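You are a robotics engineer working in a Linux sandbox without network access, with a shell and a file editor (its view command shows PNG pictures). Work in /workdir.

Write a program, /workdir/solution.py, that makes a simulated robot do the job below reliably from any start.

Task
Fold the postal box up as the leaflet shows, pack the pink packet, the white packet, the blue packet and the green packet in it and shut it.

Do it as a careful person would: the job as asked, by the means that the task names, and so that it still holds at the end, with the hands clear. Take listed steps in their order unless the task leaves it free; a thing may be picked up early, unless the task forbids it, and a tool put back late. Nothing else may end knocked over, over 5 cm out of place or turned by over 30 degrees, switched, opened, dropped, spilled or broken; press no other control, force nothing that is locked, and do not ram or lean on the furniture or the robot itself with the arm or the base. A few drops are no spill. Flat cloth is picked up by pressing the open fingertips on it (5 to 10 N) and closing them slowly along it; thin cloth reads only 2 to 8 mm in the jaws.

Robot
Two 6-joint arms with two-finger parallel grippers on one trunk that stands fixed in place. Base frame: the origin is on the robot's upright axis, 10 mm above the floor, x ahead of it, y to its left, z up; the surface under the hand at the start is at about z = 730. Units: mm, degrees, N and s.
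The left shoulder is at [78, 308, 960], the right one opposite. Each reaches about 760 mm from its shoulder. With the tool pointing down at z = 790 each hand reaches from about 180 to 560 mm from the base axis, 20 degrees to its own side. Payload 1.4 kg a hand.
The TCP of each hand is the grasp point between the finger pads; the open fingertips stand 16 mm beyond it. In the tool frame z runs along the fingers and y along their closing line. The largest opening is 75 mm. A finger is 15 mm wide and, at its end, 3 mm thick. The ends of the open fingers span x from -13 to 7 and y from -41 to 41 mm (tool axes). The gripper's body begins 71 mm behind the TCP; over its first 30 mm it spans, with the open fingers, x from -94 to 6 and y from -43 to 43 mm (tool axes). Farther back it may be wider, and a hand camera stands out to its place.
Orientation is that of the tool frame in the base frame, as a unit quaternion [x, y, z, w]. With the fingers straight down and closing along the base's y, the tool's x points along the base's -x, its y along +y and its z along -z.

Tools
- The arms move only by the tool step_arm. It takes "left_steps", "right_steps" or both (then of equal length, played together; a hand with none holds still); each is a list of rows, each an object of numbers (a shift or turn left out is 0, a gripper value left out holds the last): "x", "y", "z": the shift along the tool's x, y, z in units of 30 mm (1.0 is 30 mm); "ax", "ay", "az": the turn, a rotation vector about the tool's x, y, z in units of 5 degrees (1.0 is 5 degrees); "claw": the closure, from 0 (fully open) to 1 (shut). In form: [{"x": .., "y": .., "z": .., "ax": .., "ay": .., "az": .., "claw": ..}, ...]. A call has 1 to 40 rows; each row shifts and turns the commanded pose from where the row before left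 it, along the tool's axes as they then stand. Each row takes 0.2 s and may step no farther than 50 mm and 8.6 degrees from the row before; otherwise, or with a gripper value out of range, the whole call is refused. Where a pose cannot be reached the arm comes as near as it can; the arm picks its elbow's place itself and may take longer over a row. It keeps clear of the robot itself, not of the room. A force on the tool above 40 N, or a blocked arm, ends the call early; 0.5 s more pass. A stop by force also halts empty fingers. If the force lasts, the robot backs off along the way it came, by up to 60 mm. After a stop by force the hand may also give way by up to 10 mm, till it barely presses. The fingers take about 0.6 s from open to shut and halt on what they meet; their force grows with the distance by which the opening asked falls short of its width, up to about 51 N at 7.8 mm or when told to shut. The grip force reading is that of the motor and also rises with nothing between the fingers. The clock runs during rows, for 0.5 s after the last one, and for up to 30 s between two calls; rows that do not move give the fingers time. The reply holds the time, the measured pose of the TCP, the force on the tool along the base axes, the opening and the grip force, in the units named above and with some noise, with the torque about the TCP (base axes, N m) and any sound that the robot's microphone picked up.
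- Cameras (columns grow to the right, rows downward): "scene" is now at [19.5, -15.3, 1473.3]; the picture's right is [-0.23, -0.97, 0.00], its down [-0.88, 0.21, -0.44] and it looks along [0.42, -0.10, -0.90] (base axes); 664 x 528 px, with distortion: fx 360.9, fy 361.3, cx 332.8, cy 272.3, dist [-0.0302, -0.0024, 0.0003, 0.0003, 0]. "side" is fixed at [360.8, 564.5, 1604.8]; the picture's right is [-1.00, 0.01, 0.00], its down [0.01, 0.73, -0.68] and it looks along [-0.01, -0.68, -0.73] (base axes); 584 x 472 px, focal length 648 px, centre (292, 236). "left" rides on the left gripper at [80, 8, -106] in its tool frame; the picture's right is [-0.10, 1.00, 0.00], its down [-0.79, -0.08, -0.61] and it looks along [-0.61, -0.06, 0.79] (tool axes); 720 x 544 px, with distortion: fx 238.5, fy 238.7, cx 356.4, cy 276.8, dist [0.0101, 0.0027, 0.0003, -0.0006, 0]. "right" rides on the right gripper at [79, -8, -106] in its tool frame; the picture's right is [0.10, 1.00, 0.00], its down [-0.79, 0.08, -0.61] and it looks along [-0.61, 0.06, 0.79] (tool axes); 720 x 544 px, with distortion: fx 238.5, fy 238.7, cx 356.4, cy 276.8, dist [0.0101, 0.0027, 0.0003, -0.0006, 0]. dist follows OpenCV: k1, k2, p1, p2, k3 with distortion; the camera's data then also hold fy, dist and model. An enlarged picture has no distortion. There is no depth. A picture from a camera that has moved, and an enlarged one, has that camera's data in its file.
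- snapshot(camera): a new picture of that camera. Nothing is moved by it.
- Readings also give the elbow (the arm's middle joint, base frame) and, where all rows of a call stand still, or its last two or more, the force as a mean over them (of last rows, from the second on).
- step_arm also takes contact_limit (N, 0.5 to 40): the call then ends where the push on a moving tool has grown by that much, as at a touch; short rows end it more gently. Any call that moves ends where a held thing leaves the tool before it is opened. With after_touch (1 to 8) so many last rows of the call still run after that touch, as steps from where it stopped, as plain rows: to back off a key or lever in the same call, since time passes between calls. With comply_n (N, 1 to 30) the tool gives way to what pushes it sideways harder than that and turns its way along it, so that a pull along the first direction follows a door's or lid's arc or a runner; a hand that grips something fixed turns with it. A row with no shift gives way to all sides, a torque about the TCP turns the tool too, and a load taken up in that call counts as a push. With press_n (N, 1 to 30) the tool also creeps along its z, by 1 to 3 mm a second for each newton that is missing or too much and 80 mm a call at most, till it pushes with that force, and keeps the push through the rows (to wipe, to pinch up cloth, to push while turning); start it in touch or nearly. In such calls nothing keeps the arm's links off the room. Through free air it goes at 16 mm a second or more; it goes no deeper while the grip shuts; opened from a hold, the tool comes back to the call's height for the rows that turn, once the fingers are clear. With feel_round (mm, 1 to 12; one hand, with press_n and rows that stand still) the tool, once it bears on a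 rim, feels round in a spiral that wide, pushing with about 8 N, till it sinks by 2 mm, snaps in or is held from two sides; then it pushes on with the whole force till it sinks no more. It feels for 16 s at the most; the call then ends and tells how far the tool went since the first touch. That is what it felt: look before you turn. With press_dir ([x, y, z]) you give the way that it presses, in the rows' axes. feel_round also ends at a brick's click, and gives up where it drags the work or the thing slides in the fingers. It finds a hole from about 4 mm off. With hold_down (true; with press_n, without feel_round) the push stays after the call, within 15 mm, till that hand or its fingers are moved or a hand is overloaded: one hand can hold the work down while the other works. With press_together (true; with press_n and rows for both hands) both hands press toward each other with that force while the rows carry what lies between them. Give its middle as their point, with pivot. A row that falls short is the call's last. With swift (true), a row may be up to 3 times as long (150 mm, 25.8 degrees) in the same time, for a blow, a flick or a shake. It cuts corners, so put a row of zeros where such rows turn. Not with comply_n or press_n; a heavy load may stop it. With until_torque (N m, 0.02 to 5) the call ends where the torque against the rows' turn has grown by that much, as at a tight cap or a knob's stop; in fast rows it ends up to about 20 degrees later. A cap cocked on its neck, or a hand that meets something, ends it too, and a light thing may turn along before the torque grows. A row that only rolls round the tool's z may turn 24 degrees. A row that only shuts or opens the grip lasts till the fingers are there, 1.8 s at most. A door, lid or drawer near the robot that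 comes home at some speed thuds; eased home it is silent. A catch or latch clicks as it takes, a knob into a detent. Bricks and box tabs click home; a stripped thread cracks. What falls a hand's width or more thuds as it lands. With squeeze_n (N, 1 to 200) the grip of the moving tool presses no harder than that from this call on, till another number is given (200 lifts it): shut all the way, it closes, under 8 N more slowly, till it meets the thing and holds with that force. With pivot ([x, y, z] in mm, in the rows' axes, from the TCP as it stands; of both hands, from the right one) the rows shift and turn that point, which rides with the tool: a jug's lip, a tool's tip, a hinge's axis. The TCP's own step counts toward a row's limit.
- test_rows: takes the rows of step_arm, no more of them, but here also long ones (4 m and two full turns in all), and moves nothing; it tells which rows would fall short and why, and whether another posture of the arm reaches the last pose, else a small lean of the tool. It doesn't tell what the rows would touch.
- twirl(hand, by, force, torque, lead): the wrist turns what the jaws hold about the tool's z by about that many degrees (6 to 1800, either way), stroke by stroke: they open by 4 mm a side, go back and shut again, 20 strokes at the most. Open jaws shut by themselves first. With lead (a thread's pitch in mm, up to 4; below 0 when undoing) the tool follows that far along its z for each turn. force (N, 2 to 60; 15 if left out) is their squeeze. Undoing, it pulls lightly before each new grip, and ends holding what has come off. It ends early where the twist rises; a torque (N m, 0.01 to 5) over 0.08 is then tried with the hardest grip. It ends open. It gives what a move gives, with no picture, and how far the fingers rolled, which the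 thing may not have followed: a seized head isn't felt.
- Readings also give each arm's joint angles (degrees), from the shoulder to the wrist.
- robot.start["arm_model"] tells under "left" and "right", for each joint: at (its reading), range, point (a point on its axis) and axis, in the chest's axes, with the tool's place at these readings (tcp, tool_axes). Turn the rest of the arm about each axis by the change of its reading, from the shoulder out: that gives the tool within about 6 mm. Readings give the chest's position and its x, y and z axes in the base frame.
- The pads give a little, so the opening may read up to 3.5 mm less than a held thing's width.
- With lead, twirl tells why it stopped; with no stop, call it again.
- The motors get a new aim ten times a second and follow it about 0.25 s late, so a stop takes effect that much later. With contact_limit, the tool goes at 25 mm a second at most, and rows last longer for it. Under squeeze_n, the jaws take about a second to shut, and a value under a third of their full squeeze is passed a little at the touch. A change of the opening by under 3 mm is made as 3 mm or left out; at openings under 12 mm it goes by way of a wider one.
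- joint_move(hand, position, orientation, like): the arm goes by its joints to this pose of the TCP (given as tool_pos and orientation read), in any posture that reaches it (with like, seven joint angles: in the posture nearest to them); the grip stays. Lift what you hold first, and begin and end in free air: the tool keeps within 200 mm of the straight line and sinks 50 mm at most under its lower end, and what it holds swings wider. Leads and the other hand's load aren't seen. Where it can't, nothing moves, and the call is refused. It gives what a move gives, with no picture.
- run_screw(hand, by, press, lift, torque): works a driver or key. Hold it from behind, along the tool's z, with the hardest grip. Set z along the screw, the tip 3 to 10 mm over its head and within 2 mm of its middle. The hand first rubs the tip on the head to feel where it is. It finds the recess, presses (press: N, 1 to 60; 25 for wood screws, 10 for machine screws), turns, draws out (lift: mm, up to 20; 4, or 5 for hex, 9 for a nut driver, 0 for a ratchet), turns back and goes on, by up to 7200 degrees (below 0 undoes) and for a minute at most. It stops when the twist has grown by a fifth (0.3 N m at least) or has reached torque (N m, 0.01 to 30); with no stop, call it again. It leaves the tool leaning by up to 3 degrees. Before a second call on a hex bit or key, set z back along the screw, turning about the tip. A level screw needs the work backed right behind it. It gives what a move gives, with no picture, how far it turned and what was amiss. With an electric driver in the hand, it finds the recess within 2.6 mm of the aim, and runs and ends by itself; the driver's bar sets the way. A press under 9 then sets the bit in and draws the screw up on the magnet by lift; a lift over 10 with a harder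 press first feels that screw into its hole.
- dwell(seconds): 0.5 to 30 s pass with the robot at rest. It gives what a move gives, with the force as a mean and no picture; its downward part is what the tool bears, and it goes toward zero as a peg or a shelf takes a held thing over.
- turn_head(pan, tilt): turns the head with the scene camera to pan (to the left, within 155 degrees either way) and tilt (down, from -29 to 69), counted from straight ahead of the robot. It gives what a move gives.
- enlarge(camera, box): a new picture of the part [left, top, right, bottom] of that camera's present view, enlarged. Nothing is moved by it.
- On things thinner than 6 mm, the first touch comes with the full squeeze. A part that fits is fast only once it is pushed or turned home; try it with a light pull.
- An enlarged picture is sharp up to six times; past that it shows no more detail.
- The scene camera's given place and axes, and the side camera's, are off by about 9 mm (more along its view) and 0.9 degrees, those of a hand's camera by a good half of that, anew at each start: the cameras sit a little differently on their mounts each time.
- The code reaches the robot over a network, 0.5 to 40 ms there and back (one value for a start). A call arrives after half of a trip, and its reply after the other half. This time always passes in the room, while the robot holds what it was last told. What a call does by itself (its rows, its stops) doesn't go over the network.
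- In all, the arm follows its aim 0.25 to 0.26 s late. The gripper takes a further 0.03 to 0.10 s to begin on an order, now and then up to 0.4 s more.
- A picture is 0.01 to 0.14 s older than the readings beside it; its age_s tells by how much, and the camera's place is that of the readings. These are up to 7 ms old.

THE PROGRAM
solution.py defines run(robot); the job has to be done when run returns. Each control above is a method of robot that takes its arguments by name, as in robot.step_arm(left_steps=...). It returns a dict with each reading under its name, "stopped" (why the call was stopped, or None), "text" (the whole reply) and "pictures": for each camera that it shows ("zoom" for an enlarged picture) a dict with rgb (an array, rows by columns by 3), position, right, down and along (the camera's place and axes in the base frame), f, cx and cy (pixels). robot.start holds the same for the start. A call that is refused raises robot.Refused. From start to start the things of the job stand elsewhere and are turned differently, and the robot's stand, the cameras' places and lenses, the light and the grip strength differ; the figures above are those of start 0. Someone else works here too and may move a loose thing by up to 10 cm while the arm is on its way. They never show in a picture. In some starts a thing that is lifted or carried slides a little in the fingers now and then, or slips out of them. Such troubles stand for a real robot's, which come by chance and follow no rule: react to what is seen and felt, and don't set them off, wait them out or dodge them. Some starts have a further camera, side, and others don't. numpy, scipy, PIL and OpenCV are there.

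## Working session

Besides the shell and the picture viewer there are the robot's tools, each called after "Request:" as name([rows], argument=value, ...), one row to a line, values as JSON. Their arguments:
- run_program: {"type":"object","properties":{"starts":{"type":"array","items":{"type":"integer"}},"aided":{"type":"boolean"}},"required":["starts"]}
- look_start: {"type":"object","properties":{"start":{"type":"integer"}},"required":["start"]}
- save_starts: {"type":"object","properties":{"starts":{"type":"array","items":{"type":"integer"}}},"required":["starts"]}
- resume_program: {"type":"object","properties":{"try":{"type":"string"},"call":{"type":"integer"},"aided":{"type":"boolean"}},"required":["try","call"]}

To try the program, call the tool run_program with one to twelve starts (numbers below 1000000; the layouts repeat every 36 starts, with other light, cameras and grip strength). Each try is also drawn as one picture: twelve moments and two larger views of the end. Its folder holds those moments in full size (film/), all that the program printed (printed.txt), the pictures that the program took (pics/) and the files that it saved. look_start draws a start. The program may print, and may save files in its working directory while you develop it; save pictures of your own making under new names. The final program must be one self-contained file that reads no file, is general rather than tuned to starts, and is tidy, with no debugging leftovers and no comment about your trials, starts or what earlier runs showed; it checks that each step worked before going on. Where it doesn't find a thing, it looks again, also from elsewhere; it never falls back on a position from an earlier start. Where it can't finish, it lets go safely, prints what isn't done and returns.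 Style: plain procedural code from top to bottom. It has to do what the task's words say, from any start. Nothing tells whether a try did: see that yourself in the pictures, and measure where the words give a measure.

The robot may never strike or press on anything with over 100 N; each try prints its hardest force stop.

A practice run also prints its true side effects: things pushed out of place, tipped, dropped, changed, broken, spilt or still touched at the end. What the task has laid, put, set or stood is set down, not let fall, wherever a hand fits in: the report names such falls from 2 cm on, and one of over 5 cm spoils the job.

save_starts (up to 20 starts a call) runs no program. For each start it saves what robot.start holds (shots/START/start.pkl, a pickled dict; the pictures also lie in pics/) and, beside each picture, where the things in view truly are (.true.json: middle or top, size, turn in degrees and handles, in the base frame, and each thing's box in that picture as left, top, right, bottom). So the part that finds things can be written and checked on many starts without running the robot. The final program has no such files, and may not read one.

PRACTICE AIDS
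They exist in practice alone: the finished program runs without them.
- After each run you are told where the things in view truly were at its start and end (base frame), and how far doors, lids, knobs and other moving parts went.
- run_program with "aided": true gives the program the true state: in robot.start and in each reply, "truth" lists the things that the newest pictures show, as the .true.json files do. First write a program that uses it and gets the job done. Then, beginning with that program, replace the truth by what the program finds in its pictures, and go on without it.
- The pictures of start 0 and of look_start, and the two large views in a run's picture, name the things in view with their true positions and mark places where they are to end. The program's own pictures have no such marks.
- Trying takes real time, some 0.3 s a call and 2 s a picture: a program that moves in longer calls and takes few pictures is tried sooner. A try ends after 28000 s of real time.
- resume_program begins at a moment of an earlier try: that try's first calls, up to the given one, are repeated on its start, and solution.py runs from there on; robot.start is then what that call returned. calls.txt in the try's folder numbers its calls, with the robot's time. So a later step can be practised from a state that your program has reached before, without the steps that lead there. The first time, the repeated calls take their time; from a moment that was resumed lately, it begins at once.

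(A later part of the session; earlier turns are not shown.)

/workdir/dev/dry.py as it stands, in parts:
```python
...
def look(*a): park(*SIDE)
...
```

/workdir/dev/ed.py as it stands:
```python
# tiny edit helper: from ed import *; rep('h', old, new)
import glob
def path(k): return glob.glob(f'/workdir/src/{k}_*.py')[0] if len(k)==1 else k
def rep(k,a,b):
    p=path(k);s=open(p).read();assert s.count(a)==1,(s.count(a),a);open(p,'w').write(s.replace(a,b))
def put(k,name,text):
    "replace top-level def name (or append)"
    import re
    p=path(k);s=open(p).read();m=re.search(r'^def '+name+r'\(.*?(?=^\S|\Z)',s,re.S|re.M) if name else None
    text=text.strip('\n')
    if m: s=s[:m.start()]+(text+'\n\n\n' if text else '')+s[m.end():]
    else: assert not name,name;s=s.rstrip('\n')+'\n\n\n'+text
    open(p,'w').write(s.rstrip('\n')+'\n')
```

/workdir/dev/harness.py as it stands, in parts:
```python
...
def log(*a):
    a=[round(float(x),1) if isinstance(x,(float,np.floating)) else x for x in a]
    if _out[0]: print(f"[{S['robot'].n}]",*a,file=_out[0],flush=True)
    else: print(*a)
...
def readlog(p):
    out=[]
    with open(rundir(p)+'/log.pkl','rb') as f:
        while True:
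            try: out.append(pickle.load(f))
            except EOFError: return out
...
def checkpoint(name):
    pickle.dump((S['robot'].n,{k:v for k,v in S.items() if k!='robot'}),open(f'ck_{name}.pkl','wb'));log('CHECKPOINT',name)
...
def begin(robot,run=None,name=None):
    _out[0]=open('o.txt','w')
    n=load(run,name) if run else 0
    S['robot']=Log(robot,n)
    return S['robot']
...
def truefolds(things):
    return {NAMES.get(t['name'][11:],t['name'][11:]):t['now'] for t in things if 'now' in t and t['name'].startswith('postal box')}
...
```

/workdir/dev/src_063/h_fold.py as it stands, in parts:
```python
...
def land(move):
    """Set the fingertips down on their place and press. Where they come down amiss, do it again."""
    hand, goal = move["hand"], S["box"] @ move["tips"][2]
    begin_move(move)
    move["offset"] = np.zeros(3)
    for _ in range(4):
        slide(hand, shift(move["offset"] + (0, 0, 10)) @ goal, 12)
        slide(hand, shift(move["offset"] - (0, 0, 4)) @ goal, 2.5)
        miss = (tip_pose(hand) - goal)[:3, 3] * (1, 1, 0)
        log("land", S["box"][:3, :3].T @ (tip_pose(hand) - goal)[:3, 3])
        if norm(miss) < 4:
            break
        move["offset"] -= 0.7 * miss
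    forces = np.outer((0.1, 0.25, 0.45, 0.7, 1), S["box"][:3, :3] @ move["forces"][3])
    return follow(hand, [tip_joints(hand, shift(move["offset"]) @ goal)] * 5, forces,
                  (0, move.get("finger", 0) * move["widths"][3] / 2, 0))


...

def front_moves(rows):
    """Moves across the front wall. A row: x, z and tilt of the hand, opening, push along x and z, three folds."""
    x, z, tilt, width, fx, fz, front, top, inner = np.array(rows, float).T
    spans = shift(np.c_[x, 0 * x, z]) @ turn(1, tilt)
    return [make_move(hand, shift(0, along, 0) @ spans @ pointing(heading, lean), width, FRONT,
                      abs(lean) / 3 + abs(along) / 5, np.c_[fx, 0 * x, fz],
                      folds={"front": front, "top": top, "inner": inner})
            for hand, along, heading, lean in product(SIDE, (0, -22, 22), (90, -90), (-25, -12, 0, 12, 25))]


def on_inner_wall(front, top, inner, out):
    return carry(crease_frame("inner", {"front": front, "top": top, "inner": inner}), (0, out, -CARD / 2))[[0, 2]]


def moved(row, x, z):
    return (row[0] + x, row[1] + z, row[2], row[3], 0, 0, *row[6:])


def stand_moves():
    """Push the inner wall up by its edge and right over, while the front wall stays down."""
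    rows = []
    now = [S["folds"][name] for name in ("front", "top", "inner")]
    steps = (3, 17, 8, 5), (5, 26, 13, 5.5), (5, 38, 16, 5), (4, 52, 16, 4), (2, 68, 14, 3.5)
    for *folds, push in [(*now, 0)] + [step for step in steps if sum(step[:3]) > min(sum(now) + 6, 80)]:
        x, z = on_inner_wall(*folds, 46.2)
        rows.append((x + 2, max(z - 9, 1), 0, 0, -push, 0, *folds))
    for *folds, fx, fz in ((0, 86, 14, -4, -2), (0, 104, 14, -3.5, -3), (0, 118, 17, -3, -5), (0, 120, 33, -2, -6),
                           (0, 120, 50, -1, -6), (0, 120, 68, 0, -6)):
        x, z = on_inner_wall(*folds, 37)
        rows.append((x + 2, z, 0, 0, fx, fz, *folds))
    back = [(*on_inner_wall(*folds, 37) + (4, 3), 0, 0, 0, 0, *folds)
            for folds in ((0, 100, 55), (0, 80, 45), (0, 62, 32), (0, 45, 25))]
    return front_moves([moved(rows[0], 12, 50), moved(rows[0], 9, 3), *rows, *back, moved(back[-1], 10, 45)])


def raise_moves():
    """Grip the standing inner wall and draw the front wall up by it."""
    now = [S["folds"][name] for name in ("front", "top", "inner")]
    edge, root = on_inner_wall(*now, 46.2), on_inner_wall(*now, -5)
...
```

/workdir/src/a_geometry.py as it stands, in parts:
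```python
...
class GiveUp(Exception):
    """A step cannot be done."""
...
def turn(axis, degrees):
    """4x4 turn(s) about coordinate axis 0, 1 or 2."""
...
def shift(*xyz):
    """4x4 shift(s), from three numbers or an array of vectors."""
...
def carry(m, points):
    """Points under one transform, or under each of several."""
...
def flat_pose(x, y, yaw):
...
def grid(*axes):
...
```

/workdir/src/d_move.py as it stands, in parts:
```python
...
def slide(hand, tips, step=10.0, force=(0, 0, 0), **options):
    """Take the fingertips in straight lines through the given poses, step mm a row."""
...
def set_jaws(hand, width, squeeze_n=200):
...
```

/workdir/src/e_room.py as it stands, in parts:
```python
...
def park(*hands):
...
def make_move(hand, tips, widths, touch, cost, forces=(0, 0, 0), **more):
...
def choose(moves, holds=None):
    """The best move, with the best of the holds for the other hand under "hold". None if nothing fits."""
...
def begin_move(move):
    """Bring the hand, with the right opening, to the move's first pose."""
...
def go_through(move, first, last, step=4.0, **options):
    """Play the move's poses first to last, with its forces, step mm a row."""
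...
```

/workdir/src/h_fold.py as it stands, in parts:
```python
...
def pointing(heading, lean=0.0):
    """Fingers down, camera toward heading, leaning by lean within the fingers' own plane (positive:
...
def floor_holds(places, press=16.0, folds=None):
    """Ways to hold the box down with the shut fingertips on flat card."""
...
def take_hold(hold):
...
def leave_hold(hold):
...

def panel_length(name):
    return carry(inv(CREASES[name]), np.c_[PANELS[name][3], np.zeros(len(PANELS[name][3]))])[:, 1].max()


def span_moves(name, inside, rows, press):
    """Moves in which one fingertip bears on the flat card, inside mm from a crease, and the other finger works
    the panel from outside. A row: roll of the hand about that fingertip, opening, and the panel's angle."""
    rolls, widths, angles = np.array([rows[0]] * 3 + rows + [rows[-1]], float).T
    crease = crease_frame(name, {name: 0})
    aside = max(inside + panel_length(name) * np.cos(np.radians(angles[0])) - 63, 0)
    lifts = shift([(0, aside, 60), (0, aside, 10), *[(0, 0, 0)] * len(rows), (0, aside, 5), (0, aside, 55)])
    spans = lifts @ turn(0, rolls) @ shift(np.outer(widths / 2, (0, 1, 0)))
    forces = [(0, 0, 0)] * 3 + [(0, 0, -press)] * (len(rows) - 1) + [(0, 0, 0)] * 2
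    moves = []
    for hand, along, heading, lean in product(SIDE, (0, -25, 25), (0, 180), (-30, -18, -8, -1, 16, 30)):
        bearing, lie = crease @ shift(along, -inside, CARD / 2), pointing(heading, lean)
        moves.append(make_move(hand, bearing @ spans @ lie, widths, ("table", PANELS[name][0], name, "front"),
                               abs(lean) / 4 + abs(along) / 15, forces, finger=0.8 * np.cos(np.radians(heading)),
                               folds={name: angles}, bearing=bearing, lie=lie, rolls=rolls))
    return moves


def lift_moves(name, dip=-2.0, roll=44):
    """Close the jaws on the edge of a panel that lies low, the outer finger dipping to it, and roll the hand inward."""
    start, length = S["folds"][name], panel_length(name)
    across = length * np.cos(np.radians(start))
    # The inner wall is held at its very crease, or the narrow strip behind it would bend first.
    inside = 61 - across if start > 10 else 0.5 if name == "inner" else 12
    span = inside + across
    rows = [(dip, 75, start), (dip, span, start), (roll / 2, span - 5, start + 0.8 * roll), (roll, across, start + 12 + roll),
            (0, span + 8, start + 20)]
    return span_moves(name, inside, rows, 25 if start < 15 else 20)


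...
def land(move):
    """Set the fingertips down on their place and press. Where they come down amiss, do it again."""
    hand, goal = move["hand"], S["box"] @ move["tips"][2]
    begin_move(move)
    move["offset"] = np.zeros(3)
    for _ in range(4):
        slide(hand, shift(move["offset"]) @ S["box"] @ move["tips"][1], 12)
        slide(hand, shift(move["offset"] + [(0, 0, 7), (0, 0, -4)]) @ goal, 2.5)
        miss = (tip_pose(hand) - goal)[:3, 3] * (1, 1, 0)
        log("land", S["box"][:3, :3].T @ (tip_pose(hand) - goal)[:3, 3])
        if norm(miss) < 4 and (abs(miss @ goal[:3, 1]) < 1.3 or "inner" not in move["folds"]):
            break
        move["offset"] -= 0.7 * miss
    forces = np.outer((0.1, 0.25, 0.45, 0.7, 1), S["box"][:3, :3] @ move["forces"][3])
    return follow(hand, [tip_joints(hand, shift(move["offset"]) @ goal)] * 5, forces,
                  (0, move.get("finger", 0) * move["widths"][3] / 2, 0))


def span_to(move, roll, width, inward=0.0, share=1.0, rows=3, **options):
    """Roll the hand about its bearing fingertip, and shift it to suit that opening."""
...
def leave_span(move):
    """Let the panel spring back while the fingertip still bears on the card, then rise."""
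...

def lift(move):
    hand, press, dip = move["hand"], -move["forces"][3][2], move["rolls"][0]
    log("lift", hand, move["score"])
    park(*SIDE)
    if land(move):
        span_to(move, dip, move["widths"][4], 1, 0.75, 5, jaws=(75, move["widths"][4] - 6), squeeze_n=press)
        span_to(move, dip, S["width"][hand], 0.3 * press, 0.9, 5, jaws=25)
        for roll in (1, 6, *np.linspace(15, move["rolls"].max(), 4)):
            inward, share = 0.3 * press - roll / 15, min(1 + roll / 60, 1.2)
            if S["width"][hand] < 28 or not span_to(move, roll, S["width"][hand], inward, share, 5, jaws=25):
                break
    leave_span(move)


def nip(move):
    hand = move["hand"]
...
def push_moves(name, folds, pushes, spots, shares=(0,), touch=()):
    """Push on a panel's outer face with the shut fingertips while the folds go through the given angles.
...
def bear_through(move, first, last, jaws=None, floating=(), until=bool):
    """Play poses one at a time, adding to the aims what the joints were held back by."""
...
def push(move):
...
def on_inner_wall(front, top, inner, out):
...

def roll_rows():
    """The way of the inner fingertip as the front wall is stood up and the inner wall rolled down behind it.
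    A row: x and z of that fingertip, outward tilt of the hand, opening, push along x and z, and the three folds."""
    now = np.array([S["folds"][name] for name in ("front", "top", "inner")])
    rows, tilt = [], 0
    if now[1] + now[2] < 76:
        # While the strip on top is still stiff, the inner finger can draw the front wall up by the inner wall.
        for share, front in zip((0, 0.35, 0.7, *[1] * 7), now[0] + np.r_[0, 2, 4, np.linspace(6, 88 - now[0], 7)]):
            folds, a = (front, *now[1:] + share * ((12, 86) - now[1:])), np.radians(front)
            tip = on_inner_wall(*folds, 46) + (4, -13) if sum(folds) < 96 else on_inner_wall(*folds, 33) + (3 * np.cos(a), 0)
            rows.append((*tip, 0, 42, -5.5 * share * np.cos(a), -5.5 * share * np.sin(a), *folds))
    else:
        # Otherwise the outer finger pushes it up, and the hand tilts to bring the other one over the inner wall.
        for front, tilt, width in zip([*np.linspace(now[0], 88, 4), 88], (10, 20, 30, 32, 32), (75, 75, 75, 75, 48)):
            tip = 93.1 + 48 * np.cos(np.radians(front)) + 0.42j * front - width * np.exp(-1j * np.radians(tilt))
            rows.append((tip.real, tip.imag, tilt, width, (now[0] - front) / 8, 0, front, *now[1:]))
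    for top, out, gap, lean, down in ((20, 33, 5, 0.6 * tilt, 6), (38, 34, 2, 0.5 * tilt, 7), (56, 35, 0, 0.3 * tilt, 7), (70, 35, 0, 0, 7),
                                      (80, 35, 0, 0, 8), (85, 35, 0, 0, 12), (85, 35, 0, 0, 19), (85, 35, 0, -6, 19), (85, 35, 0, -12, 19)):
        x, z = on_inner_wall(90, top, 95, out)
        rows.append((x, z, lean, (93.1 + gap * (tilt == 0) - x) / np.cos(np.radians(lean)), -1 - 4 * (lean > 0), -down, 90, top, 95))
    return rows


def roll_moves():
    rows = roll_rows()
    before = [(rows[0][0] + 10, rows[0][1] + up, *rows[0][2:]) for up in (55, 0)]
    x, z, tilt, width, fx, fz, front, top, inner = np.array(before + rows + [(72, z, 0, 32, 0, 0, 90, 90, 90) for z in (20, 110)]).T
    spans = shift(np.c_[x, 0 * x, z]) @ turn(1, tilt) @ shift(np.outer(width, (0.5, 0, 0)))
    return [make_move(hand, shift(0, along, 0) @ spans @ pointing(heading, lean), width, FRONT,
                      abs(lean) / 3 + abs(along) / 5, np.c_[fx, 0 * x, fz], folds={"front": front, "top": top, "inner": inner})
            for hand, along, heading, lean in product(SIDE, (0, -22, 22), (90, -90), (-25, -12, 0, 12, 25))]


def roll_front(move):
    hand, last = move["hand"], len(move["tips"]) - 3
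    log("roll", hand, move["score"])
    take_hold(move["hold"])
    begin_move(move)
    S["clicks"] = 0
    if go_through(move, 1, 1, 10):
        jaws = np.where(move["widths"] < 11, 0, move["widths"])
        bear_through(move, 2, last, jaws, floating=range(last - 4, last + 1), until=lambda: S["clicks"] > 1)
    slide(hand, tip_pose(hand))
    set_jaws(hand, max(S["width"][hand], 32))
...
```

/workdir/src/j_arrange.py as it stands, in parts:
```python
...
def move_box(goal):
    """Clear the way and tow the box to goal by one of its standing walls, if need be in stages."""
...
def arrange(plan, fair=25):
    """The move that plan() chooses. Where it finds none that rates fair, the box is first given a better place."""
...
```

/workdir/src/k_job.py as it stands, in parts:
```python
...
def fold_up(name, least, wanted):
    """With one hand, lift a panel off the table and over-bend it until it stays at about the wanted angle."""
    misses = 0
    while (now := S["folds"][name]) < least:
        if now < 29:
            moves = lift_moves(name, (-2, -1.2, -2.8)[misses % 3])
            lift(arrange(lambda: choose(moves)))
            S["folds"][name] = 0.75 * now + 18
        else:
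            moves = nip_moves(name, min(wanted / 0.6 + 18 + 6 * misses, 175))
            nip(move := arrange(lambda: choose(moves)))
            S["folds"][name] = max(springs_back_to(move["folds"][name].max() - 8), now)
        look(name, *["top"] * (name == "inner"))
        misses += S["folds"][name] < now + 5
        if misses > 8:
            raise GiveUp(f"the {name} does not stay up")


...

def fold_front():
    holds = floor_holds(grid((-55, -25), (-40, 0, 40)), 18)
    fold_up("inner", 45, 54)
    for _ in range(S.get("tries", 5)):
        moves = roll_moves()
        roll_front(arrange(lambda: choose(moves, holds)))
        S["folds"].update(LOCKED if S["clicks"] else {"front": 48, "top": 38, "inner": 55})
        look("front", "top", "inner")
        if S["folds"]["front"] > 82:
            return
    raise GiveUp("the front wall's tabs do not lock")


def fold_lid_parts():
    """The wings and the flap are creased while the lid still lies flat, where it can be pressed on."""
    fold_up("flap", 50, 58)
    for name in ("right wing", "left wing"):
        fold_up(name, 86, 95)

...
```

```bash
cd /workdir; dev/o 150 | sed 's/front //;s/top //;s/inner //;s/[LR]S //g;s/[LR]FE //g'
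```

```text
/workdir/runs/070_start25
[569] nip left 56.3
[593] look [395.  43.  35.] err [ 0.2 -0.6 -0.4] 0.78 0.74 1/1 46/46
[594] tow [395.4  42.7  34.6] ('right', array([400.,  40.,  72.]), 53) []
[602] look [401.  46.  72.] err [-0.3 -0.5 -0.3] 0.97 0.90 
[602] roll left 36.8
[611] 2 0/0 1/1 46/46 79 64 81 81 | err 7 6 -5 | F -1 0 3 w 42 0 | box 0 1 0 0
[612] 3 2/3 5/4 60/64 79 64 81 81 | err -1 4 -1 | F -2 0 4 w 42 0 | box 0 1 0 0
[614] 4 4/6 9/8 74/83 79 64 81 81 | err -7 4 -2 | F -3 -0 2 w 42 0 | box 0 1 0 0
[615] 5 6/8 12/9 86/89 79 64 81 81 | err -2 4 -2 | F -5 1 5 w 42 0 | box 0 1 0 0
[616] 6 20/16 12/10 86/89 79 64 81 81 | err 3 4 -5 | F -5 1 6 w 42 0 | box 0 1 0 0
[617] 7 33/30 12/10 86/90 79 64 81 81 | err 4 4 -3 | F -5 0 5 w 42 0 | box 0 1 0 0
[618] 8 47/10 12/-0 86/50 79 64 81 81 | err -17 -4 2 | F -2 1 3 w 42 0 | box 0 1 0 0
[619] 9 61/10 12/-0 86/50 79 64 81 81 | err -1 3 -6 | F -1 1 2 w 42 0 | box 0 1 0 0
[620] 10 74/10 12/-0 86/50 79 64 81 81 | err 6 3 -2 | F -0 2 6 w 42 0 | box 0 1 0 0
[622] 11 88/10 12/-0 86/50 79 64 81 81 | err 9 1 -0 | F -1 -0 1 w 42 0 | box 0 1 0 0
[623] 12 90/10 20/-0 95/50 79 64 81 81 | err -2 5 -6 | F -1 -0 -0 w 39 0 | box 0 1 0 0
[624] 13 90/10 38/-0 95/50 79 64 81 81 | err -0 4 -2 | F -0 -1 -0 w 33 0 | box 0 1 0 0
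[625] 14 90/10 56/-0 95/50 79 64 81 81 | err 1 3 -3 | F -0 -0 -0 w 25 0 | box 0 1 0 0
[626] 15 90/10 70/-0 95/50 79 64 81 81 | err -0 -2 1 | F -1 0 1 w 18 0 | box 0 1 0 0
[627] 16 90/10 80/-0 95/50 79 64 81 81 | err 2 4 -4 | F -0 0 0 w 13 0 | box 0 1 0 0
[628] 17 90/10 85/-0 95/50 79 64 81 81 | err -1 5 -4 | F -1 1 2 w 0 39 | box 0 1 0 0
[629] 18 90/10 85/-0 95/50 79 64 81 81 | err 1 12 -10 | F -0 -0 -4 w 0 40 | box 0 1 0 0
[630] 19 90/10 85/-0 95/50 79 64 81 81 | err -1 12 -11 | F -1 -1 -4 w 0 40 | box 0 1 0 0
[631] 20 90/10 85/-0 95/50 79 64 81 81 | err -2 12 -12 | F -1 -4 -9 w 0 39 | box 0 1 0 0
[632] 20 90/10 85/-0 95/50 79 64 81 81 | err 0 11 -12 | F -1 -6 -9 w 0 39 | box 0 1 0 0
[640] look [402.  46.  72.] err [-0.  -0.6 -0.3] 0.97 0.88 10/10 -0/-0 50/50
[640] roll left 36.8
[648] 2 10/10 -0/-0 50/50 79 64 81 81 | err 5 6 -4 | F -1 -0 3 w 42 0 | box 0 1 0 0
[649] 3 12/13 4/3 62/67 79 64 81 81 | err -2 4 -2 | F -2 0 4 w 42 0 | box 0 1 0 0
[651] 4 14/18 8/6 75/79 79 64 81 81 | err -3 4 -1 | F -3 -1 0 w 42 0 | box 0 1 0 0
[652] 5 16/20 12/8 86/94 79 64 81 81 | err -4 4 -2 | F -4 -2 -2 w 42 0 | box 0 1 0 0
[653] 6 28/26 12/8 86/95 79 64 81 81 | err 2 4 -5 | F -4 0 5 w 42 0 | box 0 1 0 0
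[654] 7 40/30 12/9 86/97 79 64 81 81 | err 3 1 -2 | F -4 0 4 w 42 0 | box 0 1 0 0
[655] 8 52/11 12/-0 86/53 79 64 81 81 | err -13 2 -1 | F -1 1 3 w 42 0 | box 0 1 0 0
[656] 9 64/11 12/-0 86/53 79 64 81 81 | err 0 2 -6 | F -1 0 2 w 42 0 | box 0 1 0 0
[657] 10 76/11 12/-0 86/53 79 64 81 81 | err 6 -1 -0 | F -1 1 6 w 42 0 | box 0 1 0 0
[659] 11 88/11 12/-0 86/53 79 64 81 81 | err 5 4 -4 | F -1 -0 -0 w 42 0 | box 0 1 0 0
[660] 12 90/11 20/-0 95/53 79 64 81 81 | err -2 0 -0 | F -1 -1 0 w 39 0 | box 0 1 0 0
[661] 13 90/11 38/-0 95/53 79 64 81 81 | err 2 6 -4 | F -0 -1 -2 w 34 0 | box 0 1 0 0
[662] 14 90/11 56/-0 95/53 79 64 81 81 | err -1 1 -0 | F -1 -1 -0 w 25 0 | box 0 1 0 0
[663] 15 90/11 70/-0 95/53 79 64 81 81 | err 1 1 -1 | F -1 -1 -1 w 18 0 | box 0 1 0 0
[664] 16 90/11 80/-0 95/53 79 64 81 81 | err 1 3 -4 | F -1 0 -0 w 13 0 | box 0 1 0 0
[665] 17 90/11 85/-0 95/53 79 64 81 81 | err 1 9 -4 | F -1 1 2 w 0 41 | box 0 1 0 0
[666] 18 90/11 85/-0 95/53 79 64 81 81 | err 2 14 -11 | F -1 -1 -5 w 0 42 | box 0 1 0 0
[667] 19 90/11 85/-0 95/53 79 64 81 81 | err -1 13 -11 | F -1 -2 -5 w 0 42 | box 0 1 0 0
[675] look [402.  46.  72.] err [ 0.3 -0.8 -0.4] 0.95 0.87 9/9 -0/-0 53/53
[675] GIVEUP the wall's tabs do not lock
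```

```bash
cd /workdir; python3 - <<'E'
exec(open('/workdir/dev/harness.py').read())
for run in range(22,38):
    try: L=readlog((run,25))
    except Exception as e: continue
    last=None;out=[]
    for n,c,k,r in L:
        f=truefolds(r.get('truth') or [])
        if 'inner' in f and 'top' in f:
            v=tuple(round(f.get(x,-99)) for x in ('front','top','inner'))
            if last is None or max(abs(a-b) for a,b in zip(v[1:],last[1:]))>17: out.append('/'.join(map(str,v)));last=v
    if len(out)>1: print(run,' '.join(out))
E
```

```text
24 0/0/0 0/24/15 106/50/15 59/29/4
26 0/9/2 11/28/16 7/53/17 8/77/16 0/46/3
27 0/9/2 14/28/15 16/52/17 15/82/16 0/43/3
28 0/9/2 13/27/15 16/50/17 43/70/14 82/89/14 69/65/5
29 0/9/2 11/30/16 8/59/17 44/77/14 41/51/5
30 0/9/2 11/28/15 0/56/17 0/96/13 2/74/8 8/116/12 0/65/4
32 0/9/2 10/27/15 4/68/17 0/42/5 2/75/12 48/46/4 81/23/-2 51/44/4 68/62/7 91/80/14 86/76/36 52/50/20
33 40/39/4 66/62/8 90/84/14 91/62/46 91/5/122 86/48/95 51/32/63
34 51/32/63 88/27/84 89/29/106 91/55/123 88/51/98 52/32/67
37 0/9/2 10/37/16 4/67/17 4/92/15 0/126/14 0/144/14 0/85/5 55/53/-1 92/71/8 84/96/7
```

```bash
cd /workdir/dev; python3 - <<'E'
from ed import *
put('h','roll_rows','''
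def front_moves(rows):
    """Moves across the front wall. A row: x and z of the inner fingertip, outward tilt of the hand, opening,
    push along x and z, and the three folds."""
    x, z, tilt, width, fx, fz, front, top, inner = np.array(rows, float).T
    spans = shift(np.c_[x, 0 * x, z]) @ turn(1, tilt) @ shift(np.outer(width, (0.5, 0, 0)))
    return [make_move(hand, shift(0, along, 0) @ spans @ pointing(heading, lean), width, FRONT,
                      abs(lean) / 3 + abs(along) / 5, np.c_[fx, 0 * x, fz], folds={"front": front, "top": top, "inner": inner})
            for hand, along, heading, lean in product(SIDE, (0, -22, 22), (90, -90), (-25, -12, 0, 12, 25))]


def raise_moves():
    """Close the jaws on the inner wall, which stands it up, and draw the front wall up by it."""
    now = [S["folds"][name] for name in ("front", "top", "inner")]
    edge, (x, z) = on_inner_wall(*now, 46), on_inner_wall(now[0], 86 - now[0], 4, 10)
    width = min(abs(edge[0] - x) + 34, 75)
    rows = [((edge[0] + x - width) / 2, height, 0, width, 0, 0, *now) for height in (edge[1] + 35, z)]
    for front in np.linspace(now[0], 82, 6):
        folds, a, pull = (front, 86 - 0.7 * front - 0.3 * now[0], 4), np.radians(front), 6 * (front > now[0])
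        rows.append((*on_inner_wall(*folds, 10) - (3, 0), 0.3 * (now[0] - front), 3, -pull * np.sin(a), pull * np.cos(a), *folds))
    x, z = on_inner_wall(42, 46, 4, 10)
    return front_moves(rows + [(x - 3, z, -2, 3, 0, 0, 42, 46, 4), (x - 24, 115, 0, 45, 0, 0, 42, 44, 4)])


def raise_front(move):
    hand = move["hand"]
    log("raise", hand, move["score"])
    take_hold(move["hold"])
    begin_move(move)
    if go_through(move, 1, 1, 6) and go_through(move, 2, 2, 2, squeeze_n=20):
        set_jaws(hand, 0)
        if S["width"][hand] < 8:
            bear_through(move, 3, 7, jaws=0)
            go_through(move, 8, 8, jaws=0)
    set_jaws(hand, max(S["width"][hand] + 8, 45))
    slide(hand, S["box"] @ move["tips"][-1], 8)
    leave_hold(move["hold"])
''')
put('h','roll_moves','''
def roll_moves():
    """Stand the front wall up, and with the inner finger roll the inner wall over the ears and down behind them."""
    now = np.array([S["folds"][name] for name in ("front", "top", "inner")])
    rows, tilt = [], 0
    if now[1] + now[2] < 76:
        for folds, fx, fz in zip(now + np.outer((0, 0.3, 0.55, 0.8, 1), (88, 76, now[2] + 6) - now), (0, -2, -3, -3, -2), (0, 0, -1, -3, -4)):
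            rows.append((*on_inner_wall(*folds, 27) + (np.interp(sum(folds), (70, 100, 160), (12, 3, 1)), 0), 0, 42, fx, fz, *folds))
    else:
        # An inner wall that hangs far over cannot draw the front wall up; then the outer finger pushes that.
        for front, tilt, width in zip([*np.linspace(now[0], 88, 4), 88], (10, 20, 30, 32, 32), (75, 75, 75, 75, 48)):
            tip = 93.1 + 48 * np.cos(np.radians(front)) + 0.42j * front - width * np.exp(-1j * np.radians(tilt))
            rows.append((tip.real, tip.imag, tilt, width, (now[0] - front) / 8, 0, front, *now[1:]))
    for inner, out, gap, lean, down in ((14, 27, 5, 0.7 * tilt, 7), (32, 28, 2, 0.5 * tilt, 9), (50, 30, 0, 0.3 * tilt, 9), (67, 32, 0, 0, 7),
                                        (80, 34, 0, 0, 5), (90, 35, 0, 0, 5), (90, 35, 0, 0, 12), (90, 35, 0, -5, 19), (90, 35, 0, -11, 19)):
        x, z = on_inner_wall(90, 90, inner, out)
        rows.append((x, z, lean, (93.1 + gap * (tilt == 0) - x) / np.cos(np.radians(lean)), -1 - 4 * (lean > 0), -down, 90, 90, inner))
    before = [(rows[0][0] + 10, rows[0][1] + up, *rows[0][2:]) for up in (55, 0)]
    return front_moves(before + rows + [(72, z, 0, 32, 0, 0, 90, 90, 90) for z in (20, 110)])
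''')
put('h','panel_length','''
def panel_length(name):
    """How far a panel stands out from its crease; the strip on top of the front wall takes the inner wall along."""
    outline = PANELS["inner" if name == "top" else name][3]
    return carry(inv(CREASES[name]), np.insert(outline, 2, 0, 1))[:, 1].max() - 2.9 * (name == "top")
''')
rep('h','''    # The inner wall is held at its very crease, or the narrow strip behind it would bend first.
    inside = 61 - across if start > 10 else 0.5 if name == "inner" else 12
''','''    inside = 62 - across if start > 10 else min(64 - across, 12)
''')
rep('h','''        if norm(miss) < 4 and (abs(miss @ goal[:3, 1]) < 1.3 or "inner" not in move["folds"]):''','''        if norm(miss) < 4:''')
rep('h','PANELS[name][0], name, "front")','PANELS[name][0], name, "inner")')
put('k','fold_front','''
def fold_front():
    holds = floor_holds(grid((-55, -25), (-40, 0, 40)), 18)
    for _ in range(S.get("tries", 8)):
        if S["folds"]["front"] < 28:
            fold_up("top", 26 - S["folds"]["front"], 40)
            moves = raise_moves()
            raise_front(arrange(lambda: choose(moves, holds)))
            S["folds"].update(front=41, top=44, inner=4)
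        else:
            moves = roll_moves()
            roll_front(arrange(lambda: choose(moves, holds)))
            S["folds"].update(LOCKED if S["clicks"] else {"front": 48, "top": 50, "inner": 35})
        look("front", "top", "inner")
        if S["folds"]["front"] > 82:
            return
    raise GiveUp("the front wall's tabs do not lock")
''')
rep('k','look(name, *["top"] * (name == "inner"))','look(name)')
E
cd ..; cat > solution.py <<'E'
exec(open('/workdir/dev/harness.py').read())
def run(robot):
    robot=begin(robot,68,'ears')
    try:
        move_box(flat_pose(400,40,72))
        fold_up('top',26,40)
        S['tries']=2;S['trace']=1;S['watch']=('left side','right side','left front ear','right front ear')
        fold_front();checkpoint('front')
    except GiveUp as e: log('GIVEUP',e)
E
python3 dev/dry.py 100
```

```text
n RFE nan | err 0 0 0 | F -1 0 -19 w 2 0 | box  None
[590] GIVEUP the front wall's tabs do not lock
 dry time 13.4
```

Request:
resume_program(try="068_start25", call=484, aided=true)

```text
start 25: the program ran to its end; ended at 1183 s after 142 calls; force stops 2, the hardest at 40 N; side effects: none; picture: runs/071_start25/film.png
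truly, at the start (base frame, mm): postal box middle [399.0, -1.0, 736.0], turned 151.0 degrees; packet middle [579.0, 335.0, 748.0], turned -2.0 degrees; postal box inside top [398.0, -2.0, 738.0], turned 151.0 degrees; packet middle [517.0, 255.0, 744.0], turned 3.0 degrees; packet middle [587.0, 162.0, 745.0], turned -153.0 degrees; packet middle [694.0, 255.0, 749.0], turned -61.0 degrees; postal box back wall middle [344.0, -103.0, 736.0], turned to -0.0 degrees (shut 90.0, open 0.0); postal box right back ear middle [229.0, -40.0, 736.0], turned to 0.0 degrees (shut 90.0, open 0.0); postal box lid middle [291.0, -200.0, 736.0], turned to 0.0 degrees (shut 90.0, open 0.0); postal box right side middle [284.0, 61.0, 736.0], turned to 0.0 degrees (shut 90.0, open 0.0); postal box right lid wing middle [183.0, -145.0, 736.0], turned to 0.0 degrees (shut 90.0, open 0.0); postal box left back ear middle [459.0, -164.0, 736.0], turned to 0.0 degrees (shut 90.0, open 0.0); postal box left side middle [514.0, -63.0, 736.0], turned to 0.0 degrees (shut 90.0, open 0.0); postal box right front ear middle [340.0, 165.0, 736.0], turned to -0.0 degrees (shut 90.0, open 0.0); postal box left lid wing middle [395.0, -260.0, 736.0], turned to 0.0 degrees (shut 90.0, open 0.0); postal box front wall middle [454.0, 101.0, 736.0], turned to -0.0 degrees (shut 90.0, open 0.0)
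truly, at the end (base frame, mm): postal box middle [393.0, 31.0, 736.0], turned 154.0 degrees; packet middle [579.0, 335.0, 748.0], turned -2.0 degrees; postal box inside top [392.0, 29.0, 738.0], turned 154.0 degrees; packet middle [483.0, 356.0, 744.0], turned 10.0 degrees; packet middle [535.0, 438.0, 745.0], turned -161.0 degrees; packet middle [694.0, 255.0, 749.0], turned -61.0 degrees; plywood divider middle [93.0, -647.0, 793.0], turned -127.0 degrees; plywood divider middle [71.0, -677.0, 793.0], turned -127.0 degrees; postal box lid flap middle [248.0, -268.0, 736.0], turned to 0.0 degrees (shut 90.0, open 0.0); plywood divider middle [48.0, -708.0, 793.0], turned -127.0 degrees; plywood divider middle [25.0, -738.0, 793.0], turned -127.0 degrees; divider holder middle [48.0, -708.0, 747.0], turned -127.0 degrees; postal box left lid wing middle [401.0, -228.0, 736.0], turned to 0.1 degrees (shut 90.0, open 0.0)
truly, parts that move: postal box back wall turns from 90 (shut) to 0 (open) degrees: -0 at the start, -0.7 to 1.7 on the way, -0 at the end; postal box right back ear turns from 90 (shut) to 0 (open) degrees: 0 at the start, -6.8 to 160.8 on the way, 85.1 at the end; postal box lid turns from 90 (shut) to 0 (open) degrees: 0 at the start, -0.1 to 0.5 on the way, 0 at the end; postal box right side turns from 90 (shut) to 0 (open) degrees: 0 at the start, 0 to 139 on the way, 64.4 at the end; postal box right lid wing turns from 90 (shut) to 0 (open) degrees: 0 at the start, 0 to 0.1 on the way, 0.1 at the end; postal box left back ear turns from 90 (shut) to 0 (open) degrees: 0 at the start, -7 to 155 on the way, 82.1 at the end; postal box left side turns from 90 (shut) to 0 (open) degrees: 0 at the start, 0 to 137.8 on the way, 69.1 at the end; postal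 box right front ear turns from 90 (shut) to 0 (open) degrees: -0 at the start, -6.7 to 153.8 on the way, 80.8 at the end
```

```bash
cd /workdir; dev/o 150 | sed 's/front //;s/top //;s/inner //;s/[LR]S //g;s/[LR]FE //g'
```

```text
/workdir/runs/071_start25
[485] tow [500.7  28.8  43.3] ('right', array([400.,  40.,  72.]), 26) []
[494] look [404.  44.  72.] err [-0.3 -0.9 -0.4] 0.97 0.92 
[494] lift left 56.3
[512] look [394.  24.  70.] err [ 0.3 -0.3 -0. ] 0.95 0.89 -2/-2
[512] lift left 56.3
[530] look [387.  14.  69.] err [-0.4  0.  -0.3] 0.94 0.82 -1/-1
[530] lift left 56.3
[543] STOPPED stopped in row 5 (left hand): the held thing left the tool
[551] look [373.   8.  65.] err [ 0.8 -0.3 -0.4] 0.90 0.78 1/1
[551] lift left 56.3
[564] look [374.  12.  64.] err [ 0.2 -0.3 -0.6] 0.90 0.79 1/1
[564] lift left 56.3
[576] look [375.  14.  64.] err [ 0.1 -0.2 -0.6] 0.90 0.76 1/1
[576] lift left 56.3
[589] look [378.  21.  64.] err [ 0.5  0.3 -0.8] 0.91 0.77 1/1
[589] lift left 56.3
[601] look [380.  26.  64.] err [ 0.2 -0.2 -0.9] 0.91 0.77 1/1
[601] lift left 56.3
[613] look [382.  30.  64.] err [ 0.4 -0.7 -0. ] 0.91 0.77 1/1
[613] lift left 56.3
[626] look [383.  35.  64.] err [-0.1 -0.4 -0.4] 0.92 0.79 1/1
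[626] GIVEUP the does not stay up
```

```bash
cd /workdir; python3 dev/tr.py 71 25 66 left 'front,top,inner' 499-508 518-526 536-543 556-560 | sed 's/| z[^|]*//'
```

```text
499 204 18 2 / 129 19 4 | w 75 0 | F -1 1 25 | -0 0 0 | box -0 0 -0   
500 195 18 2 / 131 19 4 | w 64 22 | F 3 1 24 | -0 1 -0 | box 3 -0 -0   
501 193 19 2 / 129 19 4 | w 64 21 | F 8 1 25 | -0 1 -0 | box 3 -0 -0   
502 192 18 8 / 142 19 5 | w 50 19 | F 8 3 24 | -0 3 4 | box 2 -0 -0   
503 189 19 11 / 145 20 5 | w 44 23 | F 11 -1 23 | -0 1 12 | box 1 -1 -0   
504 166 16 15 / 125 17 5 | w 42 27 | F 8 0 26 | -0 2 15 | box -22 2 -2   
505 162 16 22 / 124 17 5 | w 42 26 | F 8 3 27 | -0 2 25 | box -22 2 -2   
506 157 16 28 / 123 17 5 | w 41 25 | F 7 2 27 | -0 2 35 | box -22 2 -2   
507 152 16 32 / 121 17 4 | w 41 25 | F 6 0 26 | -0 2 45 | box -22 2 -2   
508 203 18 5 / 131 19 4 | w 72 0 | F -1 -1 22 | -0 -2 12 | box -22 2 -2   
518 193 22 3 / 133 22 4 | w 60 14 | F 3 -0 24 | -0 0 14 | box 2 -0 -0   
519 187 22 4 / 141 22 4 | w 47 16 | F 9 -2 24 | -0 -0 17 | box 0 0 -0   
520 185 22 7 / 142 22 5 | w 43 26 | F 10 -0 25 | -0 -0 20 | box -2 0 -0   
521 183 21 11 / 142 21 5 | w 42 23 | F 10 2 25 | -0 -0 26 | box -2 0 -0   
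522 181 21 18 / 141 21 5 | w 42 22 | F 9 -2 25 | -0 0 35 | box -2 0 -0   
523 169 21 22 / 132 22 5 | w 41 25 | F 8 3 27 | -0 0 42 | box -12 3 -1   
524 164 21 28 / 130 22 4 | w 41 24 | F 8 1 26 | -0 1 52 | box -12 3 -1   
525 159 21 32 / 130 21 4 | w 41 21 | F 8 5 26 | -0 1 62 | box -12 3 -1   
526 209 23 7 / 137 24 3 | w 71 0 | F 0 -3 23 | -0 -1 23 | box -12 3 -1   
536 193 21 2 / 133 22 3 | w 60 13 | F 3 -2 25 | -0 0 23 | box 4 0 -0   
537 189 22 3 / 139 23 4 | w 50 20 | F 10 -1 29 | -0 0 25 | box 4 0 -0   
538 187 21 8 / 146 21 5 | w 40 20 | F 10 1 24 | -0 -0 32 | box 3 0 -0   
539 185 20 12 / 146 21 5 | w 39 23 | F 10 1 23 | -0 -0 37 | box 3 1 -0   
540 181 20 18 / 144 20 5 | w 39 21 | F 11 2 24 | -0 -0 46 | box 2 1 -0   
541 169 20 22 / 135 21 6 | w 38 22 | F 7 -1 24 | -0 0 55 | box -8 4 -1   
542 161 21 28 / 135 21 9 | w 32 17 | F 7 2 25 | -0 0 70 | box -8 4 -1   
543 154 22 33 / 137 23 15 | w 25 1 | F 1 -3 1 | 4 6 90 | box -6 12 -4  STOP 
556 206 18 2 / 131 19 4 | w 75 0 | F -0 0 24 | -0 1 53 | box 0 -0 -0   
557 192 18 1 / 134 19 3 | w 58 3 | F 2 0 25 | -0 1 52 | box 4 -0 -0   
558 164 19 2 / 133 19 4 | w 31 0 | F 6 3 24 | -0 4 67 | box 7 -0 -0   
559 158 20 4 / 132 20 4 | w 26 0 | F 10 -0 25 | -0 5 76 | box 7 -0 -0   
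560 208 18 6 / 136 19 4 | w 72 0 | F -0 3 25 | -0 2 53 | box 5 0 -0   
```

```bash
cd /workdir; python3 - <<'E'
exec(open('/workdir/dev/harness.py').read())
for run in (37,):
    for n,c,k,r in readlog((run,25)):
        f=truefolds(r.get('truth') or [])
        if c=='step_arm' and 0.5<f.get('top',0)<70 and f.get('front',0)<20: 
            h='left' if 'left_steps' in k else 'right'
            print(n,h[0],k.get('squeeze_n'),r[h+'_width'],r[h+'_finger_force'],round(r[OTHER[h]+'_tool_pos'][2]),f.get('front'),f.get('top'),f.get('inner'),end=' | ')
print()
for run in range(40,56):
    sq=set()
    for n,c,k,r in readlog((run,25)):
        if 'squeeze_n' in k: sq.add(round(float(k['squeeze_n'])))
    print(run,sorted(sq),end='; ')
E
```

```text
406 l None 0.0 39.5 752 -0.0 9.0 2.2 | 407 l None 0.0 38.7 752 -0.0 9.0 2.2 | 408 l None 0.0 38.5 752 -0.0 9.0 2.2 | 409 r None 0.0 41.5 751 -0.0 9.0 2.3 | 410 l None 0.0 39.3 752 4.1 15.7 7.4 | 411 l None 0.0 39.0 752 8.4 21.5 11.9 | 412 l None 0.0 38.4 752 10.7 26.4 14.7 | 413 l None 0.0 38.6 752 10.3 37.4 16.5 | 414 l None 0.0 39.1 752 4.5 66.7 16.6 | 
40 [12, 25, 200]; 41 [12, 200]; 42 [14, 18, 22, 26, 200]; 43 [13, 18, 20, 200]; 44 [20, 22, 25, 200]; 45 [20, 25, 30, 200]; 46 [20]; 47 []; 48 []; 49 [20, 200]; 50 [20]; 51 [20]; 52 []; 53 [6, 20, 22, 25, 200]; 54 [22, 200]; 55 [16, 22, 30, 200]; 
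```

```bash
cd /workdir/dev; python3 - <<'E'
from ed import *
put('h','lift','''
def lift(move):
    """The jaws are not told to shut, or the inner finger would slide on across the crease."""
    hand, press, dip, across = move["hand"], -move["forces"][3][2], move["rolls"][0], move["widths"][6]
    log("lift", hand, move["score"])
    park(*SIDE)
    if land(move):
        span_to(move, dip, move["widths"][4], 1, 0.75, 5, jaws=(75, move["widths"][4] - 5), squeeze_n=press)
        span_to(move, dip, S["width"][hand], 0.22 * press, 0.9, 5, jaws=across)
        for roll in (1, 6, *np.linspace(15, move["rolls"].max(), 4)):
            inward, share = 0.22 * press - roll / 20, min(1 + roll / 60, 1.2)
            if S["width"][hand] < across - 7 or not span_to(move, roll, S["width"][hand], inward, share, 5, jaws=across - min(roll / 2.5, 9)):
                break
    leave_span(move)
''')
E
```

```text
(no output)
```

Request:
resume_program(try="068_start25", call=484, aided=true)

```text
start 25: the program ran to its end; ended at 1206 s after 158 calls; force stops 0; side effects: none; picture: runs/072_start25/film.png
truly, at the start (base frame, mm): postal box middle [399.0, -1.0, 736.0], turned 151.0 degrees; packet middle [579.0, 335.0, 748.0], turned -2.0 degrees; postal box inside top [398.0, -2.0, 738.0], turned 151.0 degrees; packet middle [517.0, 255.0, 744.0], turned 3.0 degrees; packet middle [587.0, 162.0, 745.0], turned -153.0 degrees; packet middle [694.0, 255.0, 749.0], turned -61.0 degrees; postal box back wall middle [344.0, -103.0, 736.0], turned to -0.0 degrees (shut 90.0, open 0.0); postal box right back ear middle [229.0, -40.0, 736.0], turned to 0.0 degrees (shut 90.0, open 0.0); postal box lid middle [291.0, -200.0, 736.0], turned to 0.0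 degrees (shut 90.0, open 0.0); postal box right side middle [284.0, 61.0, 736.0], turned to 0.0 degrees (shut 90.0, open 0.0); postal box right lid wing middle [183.0, -145.0, 736.0], turned to 0.0 degrees (shut 90.0, open 0.0); postal box left back ear middle [459.0, -164.0, 736.0], turned to 0.0 degrees (shut 90.0, open 0.0); postal box left side middle [514.0, -63.0, 736.0], turned to 0.0 degrees (shut 90.0, open 0.0); postal box right front ear middle [340.0, 165.0, 736.0], turned to -0.0 degrees (shut 90.0, open 0.0); postal box left lid wing middle [395.0, -260.0, 736.0], turned to 0.0 degrees (shut 90.0, open 0.0); postal box front wall middle [454.0, 101.0, 736.0], turned to -0.0 degrees (shut 90.0, open 0.0)
truly, at the end (base frame, mm): postal box middle [413.0, 43.0, 736.0], turned 162.0 degrees; packet middle [579.0, 335.0, 748.0], turned -2.0 degrees; postal box inside top [412.0, 41.0, 738.0], turned 162.0 degrees; packet middle [483.0, 356.0, 744.0], turned 10.0 degrees; packet middle [535.0, 438.0, 745.0], turned -161.0 degrees; packet middle [694.0, 255.0, 749.0], turned -61.0 degrees; plywood divider middle [93.0, -647.0, 793.0], turned -127.0 degrees; plywood divider middle [71.0, -677.0, 793.0], turned -127.0 degrees; postal box lid flap middle [309.0, -273.0, 736.0], turned to 0.0 degrees (shut 90.0, open 0.0); plywood divider middle [48.0, -708.0, 793.0], turned -127.0 degrees; plywood divider middle [25.0, -738.0, 793.0], turned -127.0 degrees; divider holder middle [48.0, -708.0, 747.0], turned -127.0 degrees
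truly, parts that move: postal box back wall turns from 90 (shut) to 0 (open) degrees: -0 at the start, -0.6 to -0 on the way, -0 at the end; postal box right back ear turns from 90 (shut) to 0 (open) degrees: 0 at the start, 0 to 86.1 on the way, 84.9 at the end; postal box lid turns from 90 (shut) to 0 (open) degrees: 0 at the start, 0 to 0.2 on the way, 0.2 at the end; postal box right side turns from 90 (shut) to 0 (open) degrees: 0 at the start, 0 to 64.4 on the way, 64.4 at the end; postal box right lid wing turns from 90 (shut) to 0 (open) degrees: 0 at the start, 0 to 0 on the way, 0 at the end; postal box left back ear turns from 90 (shut) to 0 (open) degrees: 0 at the start, 0 to 83 on the way, 81.9 at the end; postal box left side turns from 90 (shut) to 0 (open) degrees: 0 at the start, 0 to 70.1 on the way, 69.7 at the end; postal box right front ear turns from 90 (shut) to 0 (open) degrees: -0 at the start, -0 to 81.5 on the way, 80.5 at the end
```

```bash
cd /workdir; dev/o 150 | sed 's/front //;s/top //;s/inner //;s/[LR]S //g;s/[LR]FE //g';  python3 dev/tr.py 72 25 66 left 'front,top,inner' 499-508 | sed 's/| z[^|]*//'
```

```text
/workdir/runs/072_start25
[485] tow [500.7  28.8  43.3] ('right', array([400.,  40.,  72.]), 26) []
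[494] look [403.  41.  72.] err [-0.7 -0.2 -0.2] 0.97 0.92 
[494] lift left 56.3
[512] look [401.  38.  72.] err [-0.1 -0.1 -0.3] 0.97 0.92 -0/-0
[512] lift left 56.3
[530] look [400.  36.  72.] err [ 0.1 -0.4 -0.4] 0.96 0.92 0/0
[530] lift left 56.3
[546] look [401.  38.  71.] err [-0.2 -0.9 -0.6] 0.97 0.90 1/1
[546] lift left 56.3
[562] look [401.  40.  71.] err [ 0.3 -0.3 -0.7] 0.96 0.91 1/1
[562] lift left 56.3
[578] look [401.  40.  71.] err [-0.5 -0.3 -0.6] 0.96 0.92 1/1
[578] lift left 56.3
[594] look [402.  43.  71.] err [ 0.  -0.9 -0.7] 0.96 0.91 1/1
[594] lift left 56.3
[610] look [402.  43.  71.] err [ 0.4 -0.7 -0.7] 0.97 0.92 1/1
[610] lift left 56.3
[626] look [402.  43.  71.] err [ 0.1 -0.  -0.7] 0.97 0.91 1/1
[626] lift left 56.3
[642] look [403.  47.  71.] err [-0.5 -0.1 -0.7] 0.97 0.92 1/1
[642] GIVEUP the does not stay up
499 204 20 2 / 129 21 4 | w 75 0 | F -1 4 25 | 0 0 0 | box 0 -0 -0   
500 195 22 2 / 131 23 3 | w 64 17 | F 3 -3 24 | -0 1 0 | box 3 -0 -0   
501 193 21 2 / 130 21 4 | w 63 24 | F 6 2 25 | -0 1 -0 | box 3 -0 -0   
502 193 21 5 / 130 21 4 | w 63 24 | F 7 0 25 | -0 2 2 | box 3 -0 -0   
503 191 21 12 / 138 21 5 | w 54 12 | F 7 -1 23 | -0 6 6 | box 2 1 -0   
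504 188 20 19 / 140 21 5 | w 50 14 | F 8 1 26 | -0 11 11 | box 2 1 -0   
505 182 20 26 / 140 20 5 | w 47 10 | F 8 1 25 | -0 10 23 | box 1 0 -0   
506 176 20 32 / 139 21 4 | w 46 8 | F 8 1 25 | -0 10 33 | box 1 0 -0   
507 167 21 33 / 138 21 3 | w 42 0 | F 10 2 24 | -0 0 22 | box -3 1 -0   
508 214 23 8 / 143 24 3 | w 72 0 | F 3 -3 24 | -0 -0 20 | box -4 1 -0   
```

```bash
cd /workdir/dev; python3 - <<'E'
from ed import *
put('h','raise_front','')
put('h','raise_moves','''
def raise_moves():
    """Get under the inner wall's edge and push: the front wall comes up against the ears, and then its top bends over."""
    front, top, inner = (S["folds"][name] for name in ("front", "top", "inner"))
    folds = {"front": np.r_[np.linspace(front, 92, 9), 92, 92, 92, 90, 86, 82],
             "top": np.maximum(top, np.r_[0, [5] * 8, 14, 28, 44, 60, 76, 90]), "inner": inner + np.r_[0, 5, [9] * 7, [14] * 6]}
    outs = np.interp(sum(folds.values()), (15, 45, 90), (44, 36, 28))
    return push_moves("inner", folds, np.r_[0, 2, [3.2] * 7, 7, 9, 9, 8, 7, 7], [(0, outs), (-20, outs), (20, outs)], (0, 0.2), FRONT)
''')
put('h','panel_length','''
def panel_length(name):
    """How far a panel stands out from its crease, without tabs."""
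    return carry(inv(CREASES[name]), np.insert(PANELS[name][3], 2, 0, 1))[:, 1].max() - 2.9 * (name == "inner")
''')
rep('h','''    inside = 62 - across if start > 10 else min(64 - across, 12)
''','''    inside = 61 - across if start > 10 else 4 if name == "inner" else 12
''')
rep('h','PANELS[name][0], name, "inner")','PANELS[name][0], name, "front")')
rep('k','''        if S["folds"]["front"] < 28:
            fold_up("top", 26 - S["folds"]["front"], 40)
            moves = raise_moves()
            raise_front(arrange(lambda: choose(moves, holds)))
            S["folds"].update(front=41, top=44, inner=4)''','''        if min(S["folds"]["front"], S["folds"]["top"]) < 28:
            fold_up("inner", 12 - 2 * S["folds"]["front"] - S["folds"]["top"], 18)
            moves = raise_moves()
            push(arrange(lambda: choose(moves, holds), 10))
            S["folds"].update(front=47, top=44)''')
E
cd ..; sed -i "s/fold_up('top',26,40)/fold_up('inner',12,18)/" solution.py; python3 dev/dry.py 100000 | grep -v -e nan -e land
```

```text
[484] tow [500.7  28.8  43.3] ('right', array([400.,  40.,  72.]), 26) []
[492] lift left 50.6
[507] push left 30.1
[539] roll left 50.0
[570] GIVEUP the front wall's tabs do not lock
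 dry time 2.1
```

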